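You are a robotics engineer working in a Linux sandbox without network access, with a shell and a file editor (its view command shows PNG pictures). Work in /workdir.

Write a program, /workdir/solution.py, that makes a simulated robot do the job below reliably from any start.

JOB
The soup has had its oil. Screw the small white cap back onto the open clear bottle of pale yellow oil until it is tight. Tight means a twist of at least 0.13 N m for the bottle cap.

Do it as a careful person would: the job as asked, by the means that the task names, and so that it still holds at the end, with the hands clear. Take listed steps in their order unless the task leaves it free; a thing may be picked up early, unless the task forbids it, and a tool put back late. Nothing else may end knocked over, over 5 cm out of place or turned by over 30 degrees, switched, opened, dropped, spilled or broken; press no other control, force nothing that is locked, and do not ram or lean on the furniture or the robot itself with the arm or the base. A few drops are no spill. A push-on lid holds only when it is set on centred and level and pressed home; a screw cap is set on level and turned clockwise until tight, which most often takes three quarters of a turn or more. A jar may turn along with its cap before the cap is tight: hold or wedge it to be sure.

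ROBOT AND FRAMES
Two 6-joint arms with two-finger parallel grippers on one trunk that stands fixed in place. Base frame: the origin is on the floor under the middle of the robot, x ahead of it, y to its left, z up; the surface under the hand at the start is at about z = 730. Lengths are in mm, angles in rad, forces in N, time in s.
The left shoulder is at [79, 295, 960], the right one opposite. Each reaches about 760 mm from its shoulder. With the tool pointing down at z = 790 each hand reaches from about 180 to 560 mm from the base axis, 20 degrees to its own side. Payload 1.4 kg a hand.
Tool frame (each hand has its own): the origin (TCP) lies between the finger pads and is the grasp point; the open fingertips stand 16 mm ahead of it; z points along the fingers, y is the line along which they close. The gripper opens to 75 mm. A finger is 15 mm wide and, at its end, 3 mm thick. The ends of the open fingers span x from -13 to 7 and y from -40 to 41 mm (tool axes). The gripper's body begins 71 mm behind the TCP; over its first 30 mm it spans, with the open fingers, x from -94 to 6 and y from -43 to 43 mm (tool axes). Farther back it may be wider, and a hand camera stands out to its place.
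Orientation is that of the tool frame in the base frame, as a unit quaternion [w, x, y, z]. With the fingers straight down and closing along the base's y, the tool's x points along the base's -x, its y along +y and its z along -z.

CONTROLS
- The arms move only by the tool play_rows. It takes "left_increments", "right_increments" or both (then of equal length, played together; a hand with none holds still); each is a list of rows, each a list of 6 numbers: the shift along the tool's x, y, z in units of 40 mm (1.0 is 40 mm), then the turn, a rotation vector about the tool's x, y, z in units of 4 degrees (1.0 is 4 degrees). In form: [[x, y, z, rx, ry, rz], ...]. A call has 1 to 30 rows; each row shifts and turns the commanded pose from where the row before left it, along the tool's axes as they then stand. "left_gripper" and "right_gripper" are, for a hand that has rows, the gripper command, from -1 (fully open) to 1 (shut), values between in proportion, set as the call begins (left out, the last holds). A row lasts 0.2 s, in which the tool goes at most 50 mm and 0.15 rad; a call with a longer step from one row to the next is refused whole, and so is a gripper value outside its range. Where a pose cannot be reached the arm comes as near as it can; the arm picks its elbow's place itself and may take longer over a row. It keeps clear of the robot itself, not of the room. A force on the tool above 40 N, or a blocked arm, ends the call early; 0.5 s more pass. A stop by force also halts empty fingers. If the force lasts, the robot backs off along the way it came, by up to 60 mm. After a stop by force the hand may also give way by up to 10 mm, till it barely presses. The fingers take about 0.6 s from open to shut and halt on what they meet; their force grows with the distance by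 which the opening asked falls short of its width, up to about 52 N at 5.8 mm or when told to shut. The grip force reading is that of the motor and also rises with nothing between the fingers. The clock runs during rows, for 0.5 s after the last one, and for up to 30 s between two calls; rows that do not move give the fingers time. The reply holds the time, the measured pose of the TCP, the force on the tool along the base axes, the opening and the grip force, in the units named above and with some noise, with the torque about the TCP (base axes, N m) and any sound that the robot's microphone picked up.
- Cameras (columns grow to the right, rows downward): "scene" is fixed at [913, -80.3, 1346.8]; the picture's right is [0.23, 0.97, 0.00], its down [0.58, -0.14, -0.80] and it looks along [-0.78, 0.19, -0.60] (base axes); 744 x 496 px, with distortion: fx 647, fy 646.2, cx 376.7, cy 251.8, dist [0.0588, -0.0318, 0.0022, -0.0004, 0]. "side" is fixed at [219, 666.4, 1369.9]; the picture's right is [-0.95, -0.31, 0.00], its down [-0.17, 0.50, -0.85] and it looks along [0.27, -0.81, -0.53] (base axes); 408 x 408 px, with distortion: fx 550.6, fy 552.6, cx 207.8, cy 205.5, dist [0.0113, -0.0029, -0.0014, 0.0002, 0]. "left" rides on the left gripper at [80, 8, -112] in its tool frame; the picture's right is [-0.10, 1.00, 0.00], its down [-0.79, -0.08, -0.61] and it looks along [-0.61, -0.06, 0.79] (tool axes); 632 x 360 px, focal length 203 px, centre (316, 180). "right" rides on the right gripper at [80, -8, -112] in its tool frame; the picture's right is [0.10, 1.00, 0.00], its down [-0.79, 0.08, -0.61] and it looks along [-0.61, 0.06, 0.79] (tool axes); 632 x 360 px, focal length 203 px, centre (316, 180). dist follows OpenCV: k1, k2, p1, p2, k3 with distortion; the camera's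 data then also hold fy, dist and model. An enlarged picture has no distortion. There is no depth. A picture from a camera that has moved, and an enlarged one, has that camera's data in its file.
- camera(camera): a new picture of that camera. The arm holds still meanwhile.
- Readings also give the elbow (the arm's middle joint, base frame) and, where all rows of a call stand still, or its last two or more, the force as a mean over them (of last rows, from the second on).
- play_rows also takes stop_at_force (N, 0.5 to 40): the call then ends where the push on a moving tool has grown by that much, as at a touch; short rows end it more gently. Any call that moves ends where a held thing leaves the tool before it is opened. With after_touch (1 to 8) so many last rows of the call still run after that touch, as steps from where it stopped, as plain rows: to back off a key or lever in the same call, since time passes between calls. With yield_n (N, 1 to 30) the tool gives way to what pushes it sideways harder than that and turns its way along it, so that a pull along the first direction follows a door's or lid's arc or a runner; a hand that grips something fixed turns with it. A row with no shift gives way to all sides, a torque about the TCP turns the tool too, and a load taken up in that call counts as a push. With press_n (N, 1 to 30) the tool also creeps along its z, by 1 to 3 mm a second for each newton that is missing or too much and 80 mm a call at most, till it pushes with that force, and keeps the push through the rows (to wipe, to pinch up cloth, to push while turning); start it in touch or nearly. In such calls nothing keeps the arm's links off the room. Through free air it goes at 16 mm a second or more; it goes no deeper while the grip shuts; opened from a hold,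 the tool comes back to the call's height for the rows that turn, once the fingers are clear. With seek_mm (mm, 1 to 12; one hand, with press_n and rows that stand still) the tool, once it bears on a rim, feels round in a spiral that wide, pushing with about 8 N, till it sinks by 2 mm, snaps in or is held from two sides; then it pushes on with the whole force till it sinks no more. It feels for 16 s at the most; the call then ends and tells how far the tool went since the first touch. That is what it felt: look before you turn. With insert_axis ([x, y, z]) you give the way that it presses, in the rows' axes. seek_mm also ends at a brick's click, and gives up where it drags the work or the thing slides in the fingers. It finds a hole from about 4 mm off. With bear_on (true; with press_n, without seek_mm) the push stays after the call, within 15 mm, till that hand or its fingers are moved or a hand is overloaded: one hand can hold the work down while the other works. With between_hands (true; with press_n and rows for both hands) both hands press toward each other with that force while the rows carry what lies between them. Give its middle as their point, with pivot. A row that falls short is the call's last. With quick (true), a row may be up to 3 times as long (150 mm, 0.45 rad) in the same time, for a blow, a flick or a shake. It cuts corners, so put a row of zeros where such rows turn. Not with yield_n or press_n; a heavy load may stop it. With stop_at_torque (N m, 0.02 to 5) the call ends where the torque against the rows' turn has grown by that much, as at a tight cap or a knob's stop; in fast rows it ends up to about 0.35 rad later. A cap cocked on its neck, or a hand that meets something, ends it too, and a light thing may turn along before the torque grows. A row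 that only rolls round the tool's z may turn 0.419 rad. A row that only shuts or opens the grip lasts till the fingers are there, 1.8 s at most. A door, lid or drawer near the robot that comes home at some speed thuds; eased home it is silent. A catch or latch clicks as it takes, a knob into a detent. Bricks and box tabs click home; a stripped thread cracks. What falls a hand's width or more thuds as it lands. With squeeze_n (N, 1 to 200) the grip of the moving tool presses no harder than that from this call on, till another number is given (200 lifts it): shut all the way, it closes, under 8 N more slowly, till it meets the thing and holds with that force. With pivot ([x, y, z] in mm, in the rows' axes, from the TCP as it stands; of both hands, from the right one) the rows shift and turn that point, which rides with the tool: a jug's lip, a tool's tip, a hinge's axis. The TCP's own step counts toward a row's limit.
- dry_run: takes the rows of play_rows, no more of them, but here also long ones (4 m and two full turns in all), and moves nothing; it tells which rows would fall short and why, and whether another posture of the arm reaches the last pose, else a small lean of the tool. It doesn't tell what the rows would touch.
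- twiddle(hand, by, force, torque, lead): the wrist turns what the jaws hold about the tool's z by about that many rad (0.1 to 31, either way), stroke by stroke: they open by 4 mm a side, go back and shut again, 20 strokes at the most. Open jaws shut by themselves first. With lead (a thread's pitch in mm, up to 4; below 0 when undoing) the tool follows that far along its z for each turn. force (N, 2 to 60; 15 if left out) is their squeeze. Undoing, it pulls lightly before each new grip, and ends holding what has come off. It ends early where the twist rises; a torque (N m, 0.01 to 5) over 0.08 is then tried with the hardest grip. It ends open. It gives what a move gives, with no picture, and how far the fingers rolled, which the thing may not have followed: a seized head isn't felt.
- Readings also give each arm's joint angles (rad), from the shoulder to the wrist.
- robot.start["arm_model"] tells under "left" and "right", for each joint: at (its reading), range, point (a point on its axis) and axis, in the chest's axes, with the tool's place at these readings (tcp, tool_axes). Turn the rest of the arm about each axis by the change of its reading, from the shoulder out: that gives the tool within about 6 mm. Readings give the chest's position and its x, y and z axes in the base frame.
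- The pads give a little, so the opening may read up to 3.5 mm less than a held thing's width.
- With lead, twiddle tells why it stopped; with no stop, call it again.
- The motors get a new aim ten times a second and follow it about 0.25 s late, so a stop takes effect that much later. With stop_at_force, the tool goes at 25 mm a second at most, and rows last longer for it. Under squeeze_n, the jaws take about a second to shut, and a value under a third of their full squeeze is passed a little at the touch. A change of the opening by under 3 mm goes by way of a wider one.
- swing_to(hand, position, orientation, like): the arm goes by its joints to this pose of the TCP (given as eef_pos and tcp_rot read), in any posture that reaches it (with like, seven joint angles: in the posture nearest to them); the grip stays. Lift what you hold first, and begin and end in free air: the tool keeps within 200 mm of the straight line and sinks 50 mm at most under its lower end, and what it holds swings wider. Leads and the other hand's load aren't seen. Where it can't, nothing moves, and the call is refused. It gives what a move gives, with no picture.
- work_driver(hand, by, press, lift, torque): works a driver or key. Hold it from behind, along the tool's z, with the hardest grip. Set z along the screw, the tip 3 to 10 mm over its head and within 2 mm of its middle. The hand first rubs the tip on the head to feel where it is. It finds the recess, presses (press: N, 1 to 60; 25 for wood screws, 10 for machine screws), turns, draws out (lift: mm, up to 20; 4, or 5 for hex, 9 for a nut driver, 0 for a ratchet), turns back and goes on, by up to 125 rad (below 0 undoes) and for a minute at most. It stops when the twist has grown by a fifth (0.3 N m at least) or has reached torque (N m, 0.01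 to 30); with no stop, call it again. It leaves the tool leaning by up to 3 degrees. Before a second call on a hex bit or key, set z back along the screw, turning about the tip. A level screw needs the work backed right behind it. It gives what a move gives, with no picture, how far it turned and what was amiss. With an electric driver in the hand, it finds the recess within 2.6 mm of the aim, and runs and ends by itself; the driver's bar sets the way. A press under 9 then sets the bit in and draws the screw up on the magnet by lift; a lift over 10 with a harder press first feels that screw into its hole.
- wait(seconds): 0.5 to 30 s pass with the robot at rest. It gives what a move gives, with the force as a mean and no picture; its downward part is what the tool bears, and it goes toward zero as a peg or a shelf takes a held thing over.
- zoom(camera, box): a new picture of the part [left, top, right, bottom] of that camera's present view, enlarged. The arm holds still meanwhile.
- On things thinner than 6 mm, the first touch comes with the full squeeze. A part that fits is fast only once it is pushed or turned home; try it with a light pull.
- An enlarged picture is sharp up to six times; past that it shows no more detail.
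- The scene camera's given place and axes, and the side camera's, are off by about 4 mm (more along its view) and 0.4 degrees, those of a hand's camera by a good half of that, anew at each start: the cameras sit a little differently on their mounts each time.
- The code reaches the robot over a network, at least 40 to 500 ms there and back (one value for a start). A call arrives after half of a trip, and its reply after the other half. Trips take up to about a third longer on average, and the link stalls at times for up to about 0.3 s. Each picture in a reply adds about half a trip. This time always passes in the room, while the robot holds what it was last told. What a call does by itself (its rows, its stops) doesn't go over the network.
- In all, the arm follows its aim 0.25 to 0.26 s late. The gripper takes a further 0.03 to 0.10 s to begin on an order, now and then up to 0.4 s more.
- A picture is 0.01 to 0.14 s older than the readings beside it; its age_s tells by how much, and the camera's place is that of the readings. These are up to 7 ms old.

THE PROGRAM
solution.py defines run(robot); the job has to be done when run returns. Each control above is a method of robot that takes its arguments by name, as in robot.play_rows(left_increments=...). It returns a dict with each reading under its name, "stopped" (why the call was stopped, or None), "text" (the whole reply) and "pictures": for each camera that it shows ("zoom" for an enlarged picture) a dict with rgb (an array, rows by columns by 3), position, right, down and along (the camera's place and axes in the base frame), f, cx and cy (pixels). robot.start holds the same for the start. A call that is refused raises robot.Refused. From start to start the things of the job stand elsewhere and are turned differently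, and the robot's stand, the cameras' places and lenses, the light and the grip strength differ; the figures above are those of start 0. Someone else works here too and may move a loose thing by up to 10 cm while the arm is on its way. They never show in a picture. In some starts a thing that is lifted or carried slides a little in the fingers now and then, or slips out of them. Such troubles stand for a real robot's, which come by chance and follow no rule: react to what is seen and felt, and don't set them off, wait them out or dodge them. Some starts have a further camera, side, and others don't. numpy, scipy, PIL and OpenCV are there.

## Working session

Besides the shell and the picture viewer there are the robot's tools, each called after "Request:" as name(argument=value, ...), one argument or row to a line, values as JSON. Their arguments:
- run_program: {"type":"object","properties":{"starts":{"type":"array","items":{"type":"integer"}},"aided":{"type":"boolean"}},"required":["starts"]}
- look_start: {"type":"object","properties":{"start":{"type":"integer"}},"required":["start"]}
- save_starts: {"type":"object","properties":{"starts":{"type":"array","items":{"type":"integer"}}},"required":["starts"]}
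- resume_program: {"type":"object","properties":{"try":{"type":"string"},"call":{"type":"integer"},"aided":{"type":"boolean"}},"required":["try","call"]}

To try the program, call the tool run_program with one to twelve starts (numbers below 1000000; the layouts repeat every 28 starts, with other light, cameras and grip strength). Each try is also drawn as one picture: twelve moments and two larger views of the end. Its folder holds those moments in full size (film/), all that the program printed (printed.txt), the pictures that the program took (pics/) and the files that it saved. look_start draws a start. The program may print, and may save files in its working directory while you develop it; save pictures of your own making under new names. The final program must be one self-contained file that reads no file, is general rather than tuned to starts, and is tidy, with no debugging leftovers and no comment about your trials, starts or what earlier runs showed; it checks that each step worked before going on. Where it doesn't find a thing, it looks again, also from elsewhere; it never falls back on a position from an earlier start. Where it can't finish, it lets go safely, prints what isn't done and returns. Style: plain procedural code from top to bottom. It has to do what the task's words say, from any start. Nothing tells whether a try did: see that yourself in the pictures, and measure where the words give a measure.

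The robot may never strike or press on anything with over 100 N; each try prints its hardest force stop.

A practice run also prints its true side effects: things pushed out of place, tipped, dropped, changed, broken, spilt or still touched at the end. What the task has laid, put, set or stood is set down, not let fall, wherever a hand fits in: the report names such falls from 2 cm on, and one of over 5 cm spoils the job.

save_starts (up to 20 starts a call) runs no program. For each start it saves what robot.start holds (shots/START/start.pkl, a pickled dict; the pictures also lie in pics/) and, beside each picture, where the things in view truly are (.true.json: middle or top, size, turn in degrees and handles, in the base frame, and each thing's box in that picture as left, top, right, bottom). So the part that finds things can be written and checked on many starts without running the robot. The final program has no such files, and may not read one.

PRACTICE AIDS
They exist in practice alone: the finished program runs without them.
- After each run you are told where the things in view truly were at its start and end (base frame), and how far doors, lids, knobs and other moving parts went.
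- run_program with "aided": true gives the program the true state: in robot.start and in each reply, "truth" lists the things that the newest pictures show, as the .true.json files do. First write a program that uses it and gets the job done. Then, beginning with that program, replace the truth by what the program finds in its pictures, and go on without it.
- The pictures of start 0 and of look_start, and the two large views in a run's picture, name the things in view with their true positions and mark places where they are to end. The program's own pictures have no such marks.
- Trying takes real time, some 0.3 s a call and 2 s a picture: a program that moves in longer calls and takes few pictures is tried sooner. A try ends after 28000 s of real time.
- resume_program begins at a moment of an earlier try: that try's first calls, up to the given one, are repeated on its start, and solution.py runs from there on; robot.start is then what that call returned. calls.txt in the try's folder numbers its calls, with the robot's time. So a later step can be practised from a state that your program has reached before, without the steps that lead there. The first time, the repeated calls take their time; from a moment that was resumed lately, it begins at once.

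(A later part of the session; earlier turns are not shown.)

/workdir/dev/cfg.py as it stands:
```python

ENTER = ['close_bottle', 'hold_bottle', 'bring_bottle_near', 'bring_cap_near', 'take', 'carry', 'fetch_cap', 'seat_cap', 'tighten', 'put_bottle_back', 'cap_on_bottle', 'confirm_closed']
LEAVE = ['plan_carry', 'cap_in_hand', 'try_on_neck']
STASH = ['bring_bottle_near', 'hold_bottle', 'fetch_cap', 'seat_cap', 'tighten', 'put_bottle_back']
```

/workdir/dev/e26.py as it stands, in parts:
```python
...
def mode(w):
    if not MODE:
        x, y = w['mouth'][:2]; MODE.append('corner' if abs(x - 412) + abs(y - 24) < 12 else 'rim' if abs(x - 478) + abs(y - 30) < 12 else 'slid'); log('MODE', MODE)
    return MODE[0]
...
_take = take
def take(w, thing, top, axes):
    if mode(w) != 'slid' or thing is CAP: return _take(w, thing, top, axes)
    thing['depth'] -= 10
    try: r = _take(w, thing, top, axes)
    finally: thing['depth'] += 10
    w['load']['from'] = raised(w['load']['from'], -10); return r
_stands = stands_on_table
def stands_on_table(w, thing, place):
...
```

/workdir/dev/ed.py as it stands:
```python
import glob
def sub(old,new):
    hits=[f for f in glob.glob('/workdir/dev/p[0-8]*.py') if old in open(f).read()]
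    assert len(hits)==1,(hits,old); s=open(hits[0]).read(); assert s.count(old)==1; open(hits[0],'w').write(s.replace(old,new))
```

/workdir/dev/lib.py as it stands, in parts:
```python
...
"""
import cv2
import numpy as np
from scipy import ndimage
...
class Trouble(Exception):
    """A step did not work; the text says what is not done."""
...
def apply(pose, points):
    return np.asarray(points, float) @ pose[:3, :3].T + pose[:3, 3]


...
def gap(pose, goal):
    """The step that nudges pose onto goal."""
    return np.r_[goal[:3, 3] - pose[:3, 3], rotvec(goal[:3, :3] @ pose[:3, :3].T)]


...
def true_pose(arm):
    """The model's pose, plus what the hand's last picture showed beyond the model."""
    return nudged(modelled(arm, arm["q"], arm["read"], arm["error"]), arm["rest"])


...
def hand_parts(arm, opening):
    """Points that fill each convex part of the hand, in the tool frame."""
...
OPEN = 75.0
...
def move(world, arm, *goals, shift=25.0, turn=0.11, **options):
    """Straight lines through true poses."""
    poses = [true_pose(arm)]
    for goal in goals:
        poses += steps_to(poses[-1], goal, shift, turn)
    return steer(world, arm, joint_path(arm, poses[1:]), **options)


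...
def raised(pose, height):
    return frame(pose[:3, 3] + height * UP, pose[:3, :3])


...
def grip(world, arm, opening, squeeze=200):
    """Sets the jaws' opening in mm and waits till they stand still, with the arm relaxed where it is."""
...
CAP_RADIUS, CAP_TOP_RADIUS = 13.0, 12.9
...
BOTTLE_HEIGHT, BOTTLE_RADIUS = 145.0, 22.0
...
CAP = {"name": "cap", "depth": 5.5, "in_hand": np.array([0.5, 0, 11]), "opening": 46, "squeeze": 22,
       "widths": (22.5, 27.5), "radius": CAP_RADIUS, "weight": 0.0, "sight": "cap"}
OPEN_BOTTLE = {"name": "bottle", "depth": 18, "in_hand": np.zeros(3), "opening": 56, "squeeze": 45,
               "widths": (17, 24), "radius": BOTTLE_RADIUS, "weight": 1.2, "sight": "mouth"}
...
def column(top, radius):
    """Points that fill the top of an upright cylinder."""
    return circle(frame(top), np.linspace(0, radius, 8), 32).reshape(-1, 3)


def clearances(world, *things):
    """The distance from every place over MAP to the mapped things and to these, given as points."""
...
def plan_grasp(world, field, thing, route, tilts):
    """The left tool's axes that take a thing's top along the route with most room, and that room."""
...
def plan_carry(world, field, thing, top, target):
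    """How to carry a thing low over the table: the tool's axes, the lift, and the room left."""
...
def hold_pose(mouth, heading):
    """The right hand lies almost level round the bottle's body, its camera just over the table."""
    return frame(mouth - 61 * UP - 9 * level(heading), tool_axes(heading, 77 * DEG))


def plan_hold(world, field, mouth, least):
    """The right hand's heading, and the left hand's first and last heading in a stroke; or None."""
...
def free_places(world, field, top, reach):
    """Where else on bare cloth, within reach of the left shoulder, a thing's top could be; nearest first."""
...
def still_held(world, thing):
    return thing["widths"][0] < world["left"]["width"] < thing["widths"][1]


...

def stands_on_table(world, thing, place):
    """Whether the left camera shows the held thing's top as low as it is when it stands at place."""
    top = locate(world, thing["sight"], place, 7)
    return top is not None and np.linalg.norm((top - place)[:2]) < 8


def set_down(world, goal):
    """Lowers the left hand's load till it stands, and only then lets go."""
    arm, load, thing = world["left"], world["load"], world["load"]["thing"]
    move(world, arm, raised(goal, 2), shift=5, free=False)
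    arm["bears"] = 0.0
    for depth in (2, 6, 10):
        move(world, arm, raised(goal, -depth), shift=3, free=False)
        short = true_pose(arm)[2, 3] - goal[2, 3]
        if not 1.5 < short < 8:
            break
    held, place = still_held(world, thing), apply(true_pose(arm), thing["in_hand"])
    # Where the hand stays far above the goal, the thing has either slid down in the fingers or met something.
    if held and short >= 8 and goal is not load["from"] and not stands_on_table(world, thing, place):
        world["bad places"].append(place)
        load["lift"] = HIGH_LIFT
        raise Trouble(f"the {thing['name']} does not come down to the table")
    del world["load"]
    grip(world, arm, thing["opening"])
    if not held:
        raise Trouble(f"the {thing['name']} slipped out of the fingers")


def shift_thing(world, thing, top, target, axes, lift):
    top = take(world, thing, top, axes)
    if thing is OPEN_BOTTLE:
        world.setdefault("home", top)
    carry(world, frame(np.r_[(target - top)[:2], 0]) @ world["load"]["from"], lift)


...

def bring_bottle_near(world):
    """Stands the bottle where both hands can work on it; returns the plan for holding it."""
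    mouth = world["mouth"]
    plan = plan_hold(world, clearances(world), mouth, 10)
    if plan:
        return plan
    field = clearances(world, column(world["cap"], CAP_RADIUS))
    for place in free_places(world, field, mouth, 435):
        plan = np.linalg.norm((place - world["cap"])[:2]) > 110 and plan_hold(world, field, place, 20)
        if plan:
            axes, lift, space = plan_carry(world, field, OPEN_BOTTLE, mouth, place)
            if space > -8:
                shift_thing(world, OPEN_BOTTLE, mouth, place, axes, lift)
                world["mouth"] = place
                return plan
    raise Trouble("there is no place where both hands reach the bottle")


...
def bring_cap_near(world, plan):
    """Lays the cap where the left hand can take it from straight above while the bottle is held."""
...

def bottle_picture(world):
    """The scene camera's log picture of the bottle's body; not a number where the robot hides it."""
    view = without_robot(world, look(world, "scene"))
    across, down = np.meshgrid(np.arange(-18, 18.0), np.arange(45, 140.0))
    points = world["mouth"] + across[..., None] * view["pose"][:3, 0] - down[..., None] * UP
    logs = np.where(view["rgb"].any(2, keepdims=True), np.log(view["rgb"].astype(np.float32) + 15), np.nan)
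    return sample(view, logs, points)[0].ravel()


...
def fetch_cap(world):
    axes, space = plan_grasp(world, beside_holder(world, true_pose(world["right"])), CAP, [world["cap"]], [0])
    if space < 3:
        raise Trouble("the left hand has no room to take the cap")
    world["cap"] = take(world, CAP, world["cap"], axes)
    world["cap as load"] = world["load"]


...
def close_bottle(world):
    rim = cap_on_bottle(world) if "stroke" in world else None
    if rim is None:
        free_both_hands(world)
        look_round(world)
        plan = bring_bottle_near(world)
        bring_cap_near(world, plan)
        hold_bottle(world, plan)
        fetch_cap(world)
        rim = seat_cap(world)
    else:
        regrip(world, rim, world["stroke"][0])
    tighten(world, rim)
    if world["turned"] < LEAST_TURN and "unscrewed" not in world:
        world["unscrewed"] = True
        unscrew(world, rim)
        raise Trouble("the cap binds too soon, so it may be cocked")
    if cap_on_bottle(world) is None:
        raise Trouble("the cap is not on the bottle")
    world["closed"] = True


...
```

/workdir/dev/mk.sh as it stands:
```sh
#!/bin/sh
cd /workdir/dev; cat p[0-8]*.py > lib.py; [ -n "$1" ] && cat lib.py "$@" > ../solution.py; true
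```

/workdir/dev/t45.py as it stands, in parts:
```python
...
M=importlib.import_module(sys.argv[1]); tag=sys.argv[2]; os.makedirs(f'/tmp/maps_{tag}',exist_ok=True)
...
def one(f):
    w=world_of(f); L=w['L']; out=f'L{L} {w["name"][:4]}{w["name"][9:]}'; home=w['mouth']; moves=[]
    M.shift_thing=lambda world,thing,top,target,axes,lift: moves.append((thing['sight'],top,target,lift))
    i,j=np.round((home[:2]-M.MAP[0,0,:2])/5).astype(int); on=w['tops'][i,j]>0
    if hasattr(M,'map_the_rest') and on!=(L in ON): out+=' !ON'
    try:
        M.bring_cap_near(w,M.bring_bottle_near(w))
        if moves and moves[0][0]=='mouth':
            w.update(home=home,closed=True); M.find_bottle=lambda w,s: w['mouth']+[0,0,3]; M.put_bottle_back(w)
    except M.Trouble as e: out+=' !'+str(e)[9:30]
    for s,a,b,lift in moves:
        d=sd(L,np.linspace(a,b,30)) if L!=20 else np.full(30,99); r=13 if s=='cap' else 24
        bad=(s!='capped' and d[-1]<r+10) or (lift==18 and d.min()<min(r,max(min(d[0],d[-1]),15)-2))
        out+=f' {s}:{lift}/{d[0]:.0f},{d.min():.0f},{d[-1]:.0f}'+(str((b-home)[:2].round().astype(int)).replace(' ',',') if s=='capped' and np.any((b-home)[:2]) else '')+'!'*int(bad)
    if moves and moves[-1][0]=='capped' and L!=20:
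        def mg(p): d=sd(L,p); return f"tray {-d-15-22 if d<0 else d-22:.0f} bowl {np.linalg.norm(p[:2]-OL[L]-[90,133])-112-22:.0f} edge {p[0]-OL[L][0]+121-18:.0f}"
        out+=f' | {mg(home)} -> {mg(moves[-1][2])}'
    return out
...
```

```bash
cd /workdir/dev; echo "natural height misses under load:"; grep -h 'loaded off' ../runs/0[3-5]*/log.txt | cut -c1-60 | tail -20; python3 - <<'E'
from ed import sub
s=open('lib.py').read()
sub(s[s.index('def stands_on_table('):s.index('def shift_thing(')],'''def set_down(world, goal):
    """Lowers the left hand's load till it stands, and only then lets go.

    Where the hand stays far above the goal, the load has either met something or slid down in the
    fingers.  It is then let go only at the place it came from, where the touch tells which it was."""
    arm, load, thing = world["left"], world["load"], world["load"]["thing"]
    move(world, arm, raised(goal, 2), shift=5, free=False)
    arm["bears"] = 0.0
    for depth in (2, 6, 10):
        move(world, arm, raised(goal, -depth), shift=3, free=False)
        short = true_pose(arm)[2, 3] - goal[2, 3]
        if not 1.5 < short < 8:
            break
    held = still_held(world, thing)
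    if held and short >= 8 and goal is not load["from"]:
        load["lift"] += short
        load["stuck at"] = apply(true_pose(arm), thing["in_hand"])
        raise Trouble(f"the {thing['name']} does not come down to the table")
    if short < 8 and "stuck at" in load:
        world["bad places"].append(load["stuck at"])
    del world["load"]
    grip(world, arm, thing["opening"])
    if not held:
        raise Trouble(f"the {thing['name']} slipped out of the fingers")


''')
sub(s[s.index('def bring_bottle_near('):s.index('def bottle_picture(')],'''def bottle_places(world):
    """Yields places where both hands can work on the bottle, each with its plan and the carries there."""
    mouth = world["mouth"]
    plan = plan_hold(world, clearances(world), mouth, 10)
    if plan:
        yield mouth, plan, []
    field = clearances(world, column(world["cap"], CAP_RADIUS))
    for place in free_places(world, field, mouth, 435):
        plan = np.linalg.norm((place - world["cap"])[:2]) > 110 and plan_hold(world, field, place, 20)
        if plan:
            axes, lift, space = plan_carry(world, field, OPEN_BOTTLE, mouth, place)
            if space > -8:
                yield place, plan, [(OPEN_BOTTLE, place, axes, lift)]


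def beside_holder(world, mouth, pose):
    """The clearances with the bottle, and the right hand at pose, as further obstacles."""
    holder = apply(pose, hand_parts(world["right"], OPEN)).reshape(-1, 3)
    return clearances(world, column(mouth, BOTTLE_RADIUS), holder)


def cap_carries(world, mouth, plan):
    """The carries after which the cap can be taken from straight above while the bottle is held; or None."""
    cap, later = world["cap"], beside_holder(world, mouth, hold_pose(mouth, plan["heading"]))
    if plan_grasp(world, later, CAP, [cap], [0])[1] > 12:
        return []
    field = clearances(world, column(mouth, BOTTLE_RADIUS))
    for place in free_places(world, later, cap, 470):
        if plan_grasp(world, later, CAP, [place], [0])[1] > 18:
            axes, lift, space = plan_carry(world, field, CAP, cap, place)
            if space > 2:
                return [(CAP, place, axes, lift)]
    return None


def make_room(world):
    """Brings the bottle and the cap to where the hands can work on them; returns the plan for holding."""
    for mouth, plan, carries in islice(bottle_places(world), 8):
        further = cap_carries(world, mouth, plan)
        if further is not None:
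            for thing, place, axes, lift in carries + further:
                shift_thing(world, thing, world[thing["sight"]], place, axes, lift)
                world[thing["sight"]] = place
            return plan
    raise Trouble("there is no place where the hands reach both the bottle and the cap")


''')
sub('''    axes, space = plan_grasp(world, beside_holder(world, true_pose(world["right"])), CAP, [world["cap"]], [0])
''','''    field = beside_holder(world, world["mouth"], true_pose(world["right"]))
    axes, space = plan_grasp(world, field, CAP, [world["cap"]], [0])
''')
sub('''        plan = bring_bottle_near(world)
        bring_cap_near(world, plan)
''','''        plan = make_room(world)
''')
sub('''import cv2
''','''from itertools import islice

import cv2
''')
s=open('t45.py').read().replace('M.bring_cap_near(w,M.bring_bottle_near(w))','M.make_room(w)'); open('t45.py','w').write(s)
s=open('cfg.py').read().replace("'bring_bottle_near', 'bring_cap_near'","'make_room'").replace('bring_bottle_near','make_room'); open('cfg.py','w').write(s)
s=open('e26.py').read(); s=s[:s.index('_stands = ')]
s=s.replace("if mode(w) != 'slid' or thing is CAP: return _take(w, thing, top, axes)","if mode(w) != 'slid' or thing is CAP or thing['sight'] in USED: return _take(w, thing, top, axes)\n    USED.append(thing['sight'])")
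open('e26.py','w').write(s)
open('post.py','a').write('''_set_down = set_down
def set_down(w, goal):
    try: _set_down(w, goal)
    finally: log('set_down off', gap(goal, true_pose(w['left']))[:3], 'bad', w['bad places'])
''')
E
./mk.sh; awk 'length>120' lib.py; time python3 t45.py lib new6; diff /tmp/new4.txt /tmp/new6.txt | cut -c1-110
```

```text
natural height misses under load:
    loaded off [-0.6  0.3 -6.6] w 20.9
    loaded off [-2.5  2.9 -3.8] w 20.9
   loaded off [-0.7  0.9 -6.1] w 24.3
   loaded off [ 3.3 -3.1  2.4] w 24.3
    loaded off [-1.2  2.1 -6. ] w 20.8
    loaded off [-3.5  2.2 -3.5] w 20.8
   loaded off [-1.7  4.2 -2.6] w 24.4
    loaded off [-0.8 -0.4 14. ] w 20.4
  loaded off [-2.   1.2 -6.2] w 20.6
  loaded off [-2.6  0.9  8.4] w 20.6
    loaded off [-0.7 -1.9 13.5] w 19.9
    loaded off [-0.1  1.1 -5. ] w 20.8
    loaded off [-1.8  2.3 -5.7] w 20.9
    loaded off [-0.5  0.4 -5.4] w 20.6
    loaded off [-3.8  1.2 -4.4] w 20.6
    loaded off [-2.4  2.1 -7.2] w 21.0
   loaded off [ 2.1 -2.8  3.8] w 24.6
    loaded off [-3.8  1.2 -3.3] w 21.5
    loaded off [-1.7  2.6 -4.9] w 21.1
    loaded off [-1.1  1.2 -7.4] w 21.1
97

23c23
< L7 036_681135 !hand has no room to t mouth:38/-37,-37,179
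---
> L7 036_681135 mouth:38/-37,-37,80 cap:18/80,80,139 capped:38/80,-46,-46[,5,-9] | tray -0 bowl 16 edge 225 ->
34c34
< L10 047_777738 mouth:18/61,42,56 cap:18/79,79,129 capped:18/56,38,49[12,,4] | tray 39 bowl 74 edge -2 -> tra
---
> L10 047_777738 mouth:18/61,42,56 cap:18/79,79,129 capped:18/56,37,49[12,-1] | tray 39 bowl 74 edge -2 -> tra
77c77
< L22 032_414 mouth:18/41,30,49 cap:18/80,80,89 capped:18/49,32,44[-3,,5] | tray 19 bowl 68 edge 18 -> tray 22
---
> L22 032_414 mouth:18/41,30,49 cap:18/80,80,89 capped:18/49,32,44[-3,,0] | tray 19 bowl 68 edge 18 -> tray 22
79c79
< L22 048_28022 mouth:18/41,31,49 cap:18/82,82,89 capped:18/49,32,44[-3,-1] | tray 19 bowl 69 edge 18 -> tray 
---
> L22 048_28022 mouth:18/41,31,49 cap:18/82,82,89 capped:18/49,30,39[,2,-1] | tray 19 bowl 69 edge 18 -> tray 
real	3m0.914s
user	5m31.866s
sys	0m18.614s
```

```bash
cd /workdir/dev; ls -t | head -30; cat dev.sh mk.sh; cat e26.py; wc -l lib.py
```

```text
lib.py
e26.py
post.py
cfg.py
t45.py
p0_head.py
p8_job.py
p6_find.py
t51.py
t42.py
t48.py
p7_plan.py
tray.py
t50.py
t49.py
p3_survey.py
ed.py
t47.py
t46.py
lib060.py
t44.py
t43.py
sets.py
e25.py
x2.py
lib_060.bak
ends.py
e24.py
t41.py
lib_057.bak
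#!/bin/sh
cd /workdir/dev; ./mk.sh cfg.py trace.py post.py "$@"
#!/bin/sh
cd /workdir/dev; cat p[0-8]*.py > lib.py; [ -n "$1" ] && cat lib.py "$@" > ../solution.py; true

MODE = []; USED = []
def mode(w):
    if not MODE:
        x, y = w['mouth'][:2]; MODE.append('corner' if abs(x - 412) + abs(y - 24) < 12 else 'rim' if abs(x - 478) + abs(y - 30) < 12 else 'slid'); log('MODE', MODE)
    return MODE[0]
_free = free_places
def free_places(w, field, top, reach):
    if mode(w) == 'corner' and not USED: USED.append(1); log('forced corner'); return np.array([[365., 55, top[2]]])
    return _free(w, field, top, reach)
_hold = plan_hold
def plan_hold(w, field, mouth, least):
    return _hold(w, field, mouth, -50 if mouth[0] == 365 else least)
_clear = clear_of_edges
def clear_of_edges(w, top):
    if mode(w) == 'rim' and not USED: USED.append(1); log('forced rim'); return top + [0, -14, 0]
    r = _clear(w, top); log('home offset', r - top); return r
_take = take
def take(w, thing, top, axes):
    if mode(w) != 'slid' or thing is CAP or thing['sight'] in USED: return _take(w, thing, top, axes)
    USED.append(thing['sight'])
    thing['depth'] -= 10
    try: r = _take(w, thing, top, axes)
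    finally: thing['depth'] += 10
    w['load']['from'] = raised(w['load']['from'], -10); return r
1488 lib.py
```

```bash
cd /workdir/dev; ./mk.sh; sed -n 1,520p lib.py
```

```text
"""Screw the small white cap onto the open oil bottle.

The arms' readings are off by several degrees, so every picture is matched to the tablecloth's
print, which gives the true pose of the camera and of its hand.  The job then goes:

1. Find the bottle's mouth and the cap, and map what else stands on the table.
2. Where the hands have no room or reach, carry the bottle and the cap to where they have.
3. Hold the bottle's body with the right hand.
4. Take the cap with the left hand, lower it level over the neck, and turn it clockwise till tight.
5. Stand the bottle back where it was, see that it stands closed, and lift both hands clear.

Lengths are in mm and angles in rad.  A pose is a 4x4 matrix in the base frame.
"""
from itertools import islice

import cv2
import numpy as np
from scipy import ndimage
from scipy.spatial.transform import Rotation

TABLE = 730.0
UP = np.array([0.0, 0.0, 1.0])
DEG = np.pi / 180


class Trouble(Exception):
    """A step did not work; the text says what is not done."""


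# ---------------------------------------------------------------- geometry

def rot(vector):
    return Rotation.from_rotvec(vector).as_matrix()


def rotvec(matrix):
    return Rotation.from_matrix(matrix).as_rotvec()


def frame(place, axes=np.eye(3)):
    pose = np.eye(4)
    pose[:3, :3], pose[:3, 3] = axes, place
    return pose


def apply(pose, points):
    return np.asarray(points, float) @ pose[:3, :3].T + pose[:3, 3]


def nudged(pose, step):
    """The pose shifted by step[:3] and turned about its own origin by step[3:], in base axes."""
    return frame(pose[:3, 3] + step[:3], rot(step[3:]) @ pose[:3, :3])


def gap(pose, goal):
    """The step that nudges pose onto goal."""
    return np.r_[goal[:3, 3] - pose[:3, 3], rotvec(goal[:3, :3] @ pose[:3, :3].T)]


def tool_axes(heading, tilt):
    """Fingers down, then raised by tilt toward heading; they close along a level line."""
    return rot(UP * heading) @ rot([0, -tilt, 0]) @ np.diag([-1.0, 1.0, -1.0])


def level(heading):
    return np.array([np.cos(heading), np.sin(heading), 0.0])


def wrap(angle, period=2 * np.pi):
    return (angle + period / 2) % period - period / 2


# ---------------------------------------------------------------- cameras

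def given_pose(picture):
    axes = np.c_[picture["right"], picture["down"], picture["along"]]
    return frame(picture["position"], Rotation.from_matrix(axes).as_matrix())


def project(view, points):
    """Pixel coordinates of base-frame points; far outside the picture for those behind it."""
    d = (np.asarray(points) - view["pose"][:3, 3]) @ view["pose"][:3, :3]
    depth = np.maximum(d[..., 2], 1e-3)
    x, y = d[..., 0] / depth, d[..., 1] / depth
    if view.get("dist") is not None:
        k1, k2, p1, p2, k3 = view["dist"]
        r2 = np.minimum(x * x + y * y, 1.0)
        scale = 1 + r2 * (k1 + r2 * (k2 + r2 * k3))
        x, y = (x * scale + 2 * p1 * x * y + p2 * (r2 + 2 * x * x),
                y * scale + 2 * p2 * x * y + p1 * (r2 + 2 * y * y))
    pixels = np.stack([view["f"] * x + view["cx"], view.get("fy", view["f"]) * y + view["cy"]], -1) - 0.5
    pixels[d[..., 2] < 1] = -1e4
    return np.clip(pixels, -1e4, 1e4).astype(np.float32)


def sample(view, image, points):
    """The image's values at a 2-D array of base-frame points, and which of them are in view."""
    pixels = project(view, points)
    rows, columns = image.shape[:2]
    seen = (pixels.min(-1) > 0) & (pixels[..., 0] < columns - 1) & (pixels[..., 1] < rows - 1)
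    return cv2.remap(image, pixels, None, cv2.INTER_LINEAR, borderMode=cv2.BORDER_REPLICATE), seen


def on_table(pose, rays):
    """Where rays, given in a camera's axes, meet the table."""
    rays = rays @ pose[:3, :3].T
    return pose[:3, 3] + rays * (TABLE - pose[2, 3]) / rays[:, 2:]


def blur(image, sigma):
    return cv2.GaussianBlur(image, (0, 0), sigma)


def grid(xs, ys, z):
    x, y = np.meshgrid(xs, ys, indexing="ij")
    return np.stack([x, y, np.full_like(x, z)], -1).astype(np.float32)


# ---------------------------------------------------------------- arms

JOINTS = [0, 1, 3, 4, 5, 6]
# Expected size of an arm's reading errors: six joint offsets, the hand camera's shift on its
# mount, the tool's turn on the wrist, and the shift of the whole arm.
ERROR_SIZE = np.r_[[0.5 * DEG] * 3, [1.5 * DEG] * 3, 2.0, 2.0, 4.0, [2.5 * DEG] * 3, [4.0] * 3]


def make_arm(start, hand):
    model, chest = start["arm_model"][hand], np.array(start["chest position"])
    axes = np.array(model["axis"])[JOINTS]
    arm = {"hand": hand, "at": np.array(model["at"])[JOINTS], "range": np.array(model["range"])[JOINTS],
           "points": np.array(model["point"])[JOINTS] + chest,
           "axes": axes / np.linalg.norm(axes, axis=1, keepdims=True),
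           "tool": frame(np.array(model["tcp"]) + chest,
                         Rotation.from_matrix(np.array(model["tool_axes"]).T).as_matrix()),
           "error": np.zeros(len(ERROR_SIZE)), "rest": np.zeros(6), "bears": 0.0, "aim in doubt": False}
    note_reading(arm, start)
    arm["aim"] = arm["read"]
    arm["camera"] = np.linalg.inv(arm["read"]) @ given_pose(start["pictures"][hand])
    return arm


def note_reading(arm, reply):
    place, quaternion, angles, arm["width"] = (
        reply[f"{arm['hand']}_{name}"] for name in ("eef_pos", "tcp_rot", "joint angles", "grip_width"))
    arm["stand"] = {"position": place, "orientation": quaternion, "like": angles}
    arm["read"] = frame(place, Rotation.from_quat(np.roll(quaternion, -1)).as_matrix())
    arm["q"] = inverse(arm, arm["read"], np.array(angles)[JOINTS])[0]


def linkage(arm, q):
    """The tool's pose at these joint angles, and a point and the direction of each joint's axis."""
    chain, points, axes = np.eye(4), [], []
    for point, axis, turn in zip(arm["points"], arm["axes"], rot(arm["axes"] * (q - arm["at"])[:, None])):
        points.append(apply(chain, point))
        axes.append(chain[:3, :3] @ axis)
        chain = chain @ frame(point - turn @ point, turn)
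    return chain @ arm["tool"], np.array(points), np.array(axes)


def forward(arm, q):
    return linkage(arm, q)[0]


def inverse(arm, goal, q):
    """Joint angles near q for a pose as the motors read it, and how far they fall short."""
    weight = np.r_[1, 1, 1, 200, 200, 200]
    for _ in range(40):
        pose, points, axes = linkage(arm, q)
        miss = gap(pose, goal) * weight
        jacobian = np.c_[np.cross(axes, pose[:3, 3] - points), axes].T * weight[:, None]
        if np.linalg.norm(miss) < 0.02:
            break
        step = np.linalg.solve(jacobian.T @ jacobian + 50 * np.eye(6), jacobian.T @ miss)
        q = np.clip(q + step / max(1, np.abs(step).max() / 0.4), *arm["range"].T)
    return q, np.linalg.norm(miss)


def modelled(arm, q, read, error):
    """The tool's true pose, by the error model, where the motors read q and read."""
    pose = nudged(read, gap(forward(arm, q), forward(arm, q + error[:6])))
    return frame(error[12:]) @ pose @ frame(0, rot(error[9:12]))


def mount(arm, error):
    """The hand camera's true pose in the tool frame, by the error model."""
    return arm["camera"] @ frame(error[6:9])


def true_pose(arm):
    """The model's pose, plus what the hand's last picture showed beyond the model."""
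    return nudged(modelled(arm, arm["q"], arm["read"], arm["error"]), arm["rest"])


def joints_for(arm, goal, q):
    """The joint readings near q at which the tool is truly at goal, and how far they fall short."""
    error = arm["error"]
    bare = frame(-error[12:]) @ nudged(goal, -arm["rest"]) @ frame(0, rot(-error[9:12]))
    q, short = inverse(arm, bare, q + error[:6])
    return q - error[:6], short


def hand_parts(arm, opening):
    """Points that fill each convex part of the hand, in the tool frame."""
    near, side = opening / 2, arm["camera"][1, 3]
    wide = max(45, near + 28)
    # Each part runs from one cross-section (x from, x to, y from, y to, z) to another.
    sections = [[(-94, 7, -wide, wide, -56), (-94, 7, -wide, wide, -90)],
                [(-75, -13, -31, 31, -90), (-75, -13, -31, 31, -136)],
                [(-120, -13, -33, 33, -136), (-120, -13, -33, 33, -200)],
                [(-85, 10, -40, 40, -200), (-85, 35, -40, 40, -310)],
                [(-13, 76, side - 12, side + 12, -120), (-13, 76, side - 12, side + 12, -136)],
                [(70, 100, side - 15, side + 15, -113), (70, 100, side - 15, side + 15, -137)]]
    for sign in (-1, 1):
        finger = [(front, 7, sign * near, sign * (near + thick), z)
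                  for front, thick, z in ((-5, 3, 16), (-40, 16, -22), (-94, 28, -56))]
        sections += [finger[:2], finger[1:]]
    a, b, c = np.mgrid[0:1:9j, 0:1:9j, 0:1:7j].reshape(3, -1, 1)
    first, last = np.array(sections, float).transpose(1, 2, 0)[:, :, None]
    x0, x1, y0, y1, z = first + c * (last - first)
    return np.stack([x0 + a * (x1 - x0), y0 + b * (y1 - y0), z], -1).transpose(1, 0, 2)


# ---------------------------------------------------------------- where the cameras truly are
# The tablecloth's print is matched between pictures.  One adjustment then gives the true pose
# of every picture and the errors of both arms.

CELL = 1.5
CLOTH = grid(np.arange(100, 900, CELL), np.arange(-600, 700, CELL), TABLE)
PATCH = 16
FIXED_SIZE = np.r_[[6.0] * 3, [0.4 * DEG] * 3]
REST_SIZE = np.r_[[1.0] * 3, [0.25 * DEG] * 3]


def cloth_print(view):
    """The picture's red pattern laid onto the table, and where whole patches of it are sharp."""
    rgb = view["rgb"].astype(np.float32)
    red, seen = sample(view, (rgb[..., 0] - rgb[..., 1]) / (rgb.sum(2) + 60), CLOTH)
    offset = CLOTH - view["pose"][:3, 3].astype(np.float32)
    seen &= (offset @ view["pose"][:3, 2]) ** 2 < 6 * view["f"] * (view["pose"][2, 3] - TABLE)
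    pattern = (blur(red, 1) - blur(red, 6)) * seen
    usable = cv2.erode(seen.astype(np.uint8), np.ones((2 * PATCH + 1,) * 2, np.uint8)) > 0
    usable &= cv2.blur(pattern ** 2, (2 * PATCH + 1,) * 2) > 0.005 ** 2
    return {"pattern": pattern, "usable": usable, "pose": view["pose"]}


def mosaic(views):
    """One print made of those of all pictures whose pose is known."""
    prints = [cloth_print(view) for view in views if view["arm"] is None or view["matches"]][:4]
    weights = [blur(one["usable"].astype(np.float32), 10) + 1e-4 for one in prints]
    return {"pattern": sum(one["pattern"] * weight for one, weight in zip(prints, weights)) / sum(weights),
            "usable": np.any([one["usable"] for one in prints], axis=0)}


def match_prints(new, old, reach):
    """Table points of the new print, and the points of the old one that look the same."""
    m = int(reach / CELL)
    edge, here, there = PATCH + m, [], []
    cells = np.argwhere((new["usable"] & old["usable"])[edge:-edge:16, edge:-edge:16]) * 16 + edge
    for i, j in cells:
        score = cv2.matchTemplate(old["pattern"][i - edge:i + edge + 1, j - edge:j + edge + 1],
                                  new["pattern"][i - PATCH:i + PATCH + 1, j - PATCH:j + PATCH + 1],
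                                  cv2.TM_CCOEFF_NORMED)
        peaks = (score > 0.72) & (score == cv2.dilate(score, np.ones((5, 5), np.uint8)))
        for a, b in np.argwhere(peaks[1:-1, 1:-1]) + 1:
            low, high = score[[a - 1, a], [b, b - 1]], score[[a + 1, a], [b, b + 1]]
            shift = np.array([a, b]) - m + 0.5 * (low - high) / (low + high - 2 * score[a, b] - 1e-6)
            here.append(CLOTH[i, j])
            there.append(CLOTH[i, j] + CELL * np.r_[shift, 0])
    return np.array(here, float).reshape(-1, 3), np.array(there, float).reshape(-1, 3)


def table_jacobian(pose, points):
    """How the table points that a camera sees move when the camera is nudged."""
    rays = points - pose[:3, 3]
    motion = np.concatenate([np.broadcast_to(np.eye(3), (len(rays), 3, 3)),
                             np.cross(np.eye(3), rays[:, None]).transpose(0, 2, 1)], 2)
    return (motion - rays[:, :, None] / rays[:, 2, None, None] * motion[:, 2:])[:, :2]


def rays_to(pose, points):
    return (points - pose[:3, 3]) @ pose[:3, :3]


def agreeing(here, there, tolerance):
    if len(here) < 12:
        return np.zeros(len(here), bool)
    chosen = cv2.findHomography(here[:, :2], there[:, :2], cv2.RANSAC, tolerance)[1].ravel() > 0
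    return chosen & (chosen.sum() >= 10)


def rough_pose(view, old, anchor):
    """The pose that fits the old print and moves the anchor least: the print repeats."""
    here, there = match_prints(cloth_print(view), old, 60)
    best, least = view["pose"], 45.0
    for _ in range(6):
        chosen = agreeing(here, there, 3.0)
        if not chosen.any():
            break
        pose, rays = view["pose"], rays_to(view["pose"], here[chosen])
        for _ in range(4):
            points = on_table(pose, rays)
            rows = np.vstack([table_jacobian(pose, points).reshape(-1, 6), np.diag([0.1] * 3 + [10] * 3)])
            miss = np.r_[(there[chosen] - points)[:, :2].ravel(), np.zeros(6)]
            pose = nudged(pose, np.linalg.lstsq(rows, miss, rcond=None)[0])
        moved = np.linalg.norm(apply(pose @ np.linalg.inv(view["pose"]), anchor) - anchor)
        if moved < least:
            best, least = pose, moved
        here, there = here[~chosen], there[~chosen]
    return best


def expected_pose(view, error):
    arm = view["arm"]
    return modelled(arm, view["q"], view["read"], error) @ mount(arm, error)


def adjust(world):
    """Least-squares poses of all pictures and errors of both arms."""
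    views, arms, count = world["views"], [world["left"], world["right"]], len(ERROR_SIZE)
    first = 6 * len(views)
    for _ in range(3):
        normal, pull = np.zeros((first + 2 * count,) * 2), np.zeros(first + 2 * count)

        def add(columns, rows, miss):
            normal[np.ix_(columns, columns)] += rows.T @ rows
            pull[columns] += rows.T @ miss

        for k, arm in enumerate(arms):
            add(first + k * count + np.arange(count), np.diag(1 / ERROR_SIZE), -arm["error"] / ERROR_SIZE)
        for k, view in enumerate(views):
            own = 6 * k + np.arange(6)
            if view["arm"] is None:
                add(own, np.diag(1 / FIXED_SIZE), gap(view["pose"], given_pose(view)) / FIXED_SIZE)
                continue
            error = view["arm"]["error"]
            expected = expected_pose(view, error)
            if "slope" not in view or k == len(views) - 1:
                view["slope"] = np.array([gap(expected, expected_pose(view, error + step)) / step.sum()
                                          for step in np.diag(0.01 * ERROR_SIZE)]).T
            columns = np.r_[own, first + (view["arm"] is arms[1]) * count + np.arange(count)]
            add(columns, np.c_[np.eye(6), -view["slope"]] / REST_SIZE[:, None],
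                gap(view["pose"], expected) / REST_SIZE)
        for a, rays_a, b, rays_b in world["links"]:
            here, there = on_table(views[a]["pose"], rays_a), on_table(views[b]["pose"], rays_b)
            miss = (there - here)[:, :2]
            spread = np.sqrt(1 + (miss ** 2).sum(1, keepdims=True) / (1 + 4 * np.median(miss ** 2)))
            rows = np.concatenate([table_jacobian(views[a]["pose"], here),
                                   -table_jacobian(views[b]["pose"], there)], 2)
            add(np.r_[6 * a + np.arange(6), 6 * b + np.arange(6)],
                (rows / spread[:, :, None]).reshape(-1, 12), (miss / spread).ravel())
        step = np.linalg.solve(normal, pull)
        for k, view in enumerate(views):
            view["pose"] = nudged(view["pose"], step[6 * k:6 * k + 6])
        for k, arm in enumerate(arms):
            arm["error"] = arm["error"] + step[first + k * count:first + (k + 1) * count]
    for view in views:
        if view["arm"] is not None:
            arm = view["arm"]
            arm["rest"] = gap(modelled(arm, view["q"], view["read"], arm["error"]),
                              view["pose"] @ np.linalg.inv(mount(arm, arm["error"])))


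def survey(world, name, picture):
    """Adds a picture to the adjustment and returns it as a view with its true pose."""
    arm, views = world.get(name), world["views"]
    view = dict(picture, name=name, arm=arm, pose=given_pose(picture), matches=0)
    anchor = np.array([450.0, 0.0, TABLE])
    if arm is not None:
        view.update(q=arm["q"], read=arm["read"], pose=true_pose(arm) @ mount(arm, arm["error"]))
        anchor = true_pose(arm)[:3, 3]
    if views and not any(old["name"] == name and old["matches"] for old in views):
        view["pose"] = rough_pose(view, mosaic(views), anchor)
    partners = [k for k, old in enumerate(views) if "print" in old]
    views.append(view)
    links = world["links"]
    for reach in (20, 5):
        new, world["links"], view["matches"] = cloth_print(view), list(links), 0
        for k in partners:
            if np.abs(gap(views[k]["print"]["pose"], views[k]["pose"]) / REST_SIZE).max() > 1.5:
                views[k]["print"] = cloth_print(views[k])
            old = views[k]["print"]
            here, there = match_prints(new, old, reach)
            chosen = agreeing(here, there, 1.5)
            if chosen.any():
                world["links"].append((len(views) - 1, rays_to(new["pose"], here[chosen]),
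                                       k, rays_to(old["pose"], there[chosen])))
                view["matches"] += chosen.sum()
        adjust(world)
    view["print"] = cloth_print(view)
    for old in [old for old in views if old["name"] == name][1:-2]:
        old.pop("print", None)
    return view


def make_world(robot):
    start = robot.start
    world = {"robot": robot, "views": [], "links": [], "bad places": []}
    world.update(left=make_arm(start, "left"), right=make_arm(start, "right"))
    world["cameras"] = [name for name in ("scene", "side", "right", "left") if name in start["pictures"]]
    for name in world["cameras"]:
        survey(world, name, start["pictures"][name])
    return world


def look(world, name):
    """A new picture with its true pose."""
    picture = world["robot"].camera(camera=name)["pictures"][name]
    if name in ("left", "right"):
        return survey(world, name, picture)
    return dict(next(view for view in world["views"] if view["name"] == name), rgb=picture["rgb"])


def close_up(world, view, point, radius):
    """An enlarged picture round a point, from a camera that has not moved since view."""
    u, v = project(view, np.array([point]))[0]
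    rows, columns = view["rgb"].shape[:2]
    half = np.clip(view["f"] * radius / ((point - view["pose"][:3, 3]) @ view["pose"][:3, 2]),
                   rows / 12, rows / 2)
    wide = half * columns / rows
    u, v = np.clip(u, wide, columns - wide), np.clip(v, half, rows - half)
    box = [int(u - wide), int(v - half), int(u + wide), int(v + half)]
    picture = world["robot"].zoom(camera=view["name"], box=box)["pictures"]["zoom"]
    return dict(picture, name=view["name"], pose=view["pose"])


# ---------------------------------------------------------------- moving

SAFE_HEIGHT = TABLE + 200
OPEN = 75.0
# How far a joint's command must lead it before its friction lets it move.
SLACK = np.array([4, 15, 8, 5, 5, 5]) * 1e-3
STIFFNESS = np.array([80, 80, 80, 10, 10, 10]) * 1e3  # N mm per rad


def renew_aim(world, arm):
    """Commands the pose at which the hand stands, so that its aim is known; tells whether that worked."""
    try:
        reply = world["robot"].swing_to(hand=arm["hand"], **arm["stand"])
    except world["robot"].Refused:
        return False
    arm["aim"] = arm["read"]
    note_reading(arm, reply)
    return True


def play(world, arm, aims, **options):
    """Plays one row for each aim (a pose as the motors read it)."""
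    for first in range(0, len(aims), 30):
        chain = np.array([arm["aim"], *aims[first:first + 30]])
        steps = np.linalg.inv(chain[:-1]) @ chain[1:]
        rows = np.c_[steps[:, :3, 3] / 40, rotvec(steps[:, :3, :3]) / (4 * DEG)]
        reply = world["robot"].play_rows(**{arm["hand"] + "_increments": rows.tolist()}, **options)
        for hand in ("left", "right"):
            note_reading(world[hand], reply)
        arm["aim"] = chain[-1]
        if reply["stopped"] or "out of reach" in reply["text"]:
            arm["aim"], arm["aim in doubt"] = aim_for(arm, arm["q"]), True
            renew_aim(world, arm)
            return dict(reply, stopped=reply["stopped"] or "out of reach")
    return reply


def steps_to(start, goal, shift, turn):
    step = gap(start, goal)
    count = int(np.ceil(max(np.linalg.norm(step[:3]) / shift, np.linalg.norm(step[3:]) / turn, 1)))
    return [nudged(start, step * k / count) for k in range(1, count + 1)]


def sag(arm, q):
    """How far each joint gives under the upward force that the hand is to bear."""
    pose, points, axes = linkage(arm, q)
    return np.cross(axes, pose[:3, 3] - points)[:, 2] * arm["bears"] / STIFFNESS


def aim_for(arm, q, lead=0):
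    return forward(arm, q + sag(arm, q) + lead)


def present_lead(arm):
    return inverse(arm, arm["aim"], arm["q"])[0] - arm["q"] - sag(arm, arm["q"])


def steer(world, arm, path, free=True, **options):
    """Takes the joints through these readings, each led by its slack.  A free move must not be stopped."""
    aims, q, lead = [arm["aim"]], arm["q"], present_lead(arm)
    for next_q in path:
        lead, q = np.clip(lead + 4 * (next_q - q), -0.9 * SLACK, 0.9 * SLACK), next_q
        aims += steps_to(aims[-1], aim_for(arm, q, lead), 48, 0.145)
    reply = play(world, arm, aims[1:], **options)
    if free and reply["stopped"]:
        raise Trouble(f"the {arm['hand']} hand was stopped on its way: {reply['stopped']}")
    return reply


def joint_path(arm, poses):
    path = [arm["q"]]
    for pose in poses:
        q, short = joints_for(arm, pose, path[-1])
        if short > 1:
            raise Trouble(f"the {arm['hand']} hand cannot reach {pose[:3, 3].round()}")
        path.append(q)
    return path[1:]


def move(world, arm, *goals, shift=25.0, turn=0.11, **options):
    """Straight lines through true poses."""
    poses = [true_pose(arm)]
    for goal in goals:
        poses += steps_to(poses[-1], goal, shift, turn)
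    return steer(world, arm, joint_path(arm, poses[1:]), **options)


def settle(world, arm, goal, within=1.4):
    """Works the joints' friction off until the tool is truly at goal, asking less with each try."""
    for allowed in within + np.linspace(0, 1, 14) ** 2 * 4:
        left = gap(true_pose(arm), goal)
        if np.linalg.norm(left[:3]) < allowed and np.linalg.norm(left[3:]) < 0.015 * allowed:
            return
        miss = joint_path(arm, [goal])[0] - arm["q"]
        way, lead = np.sign(miss), present_lead(arm)
```

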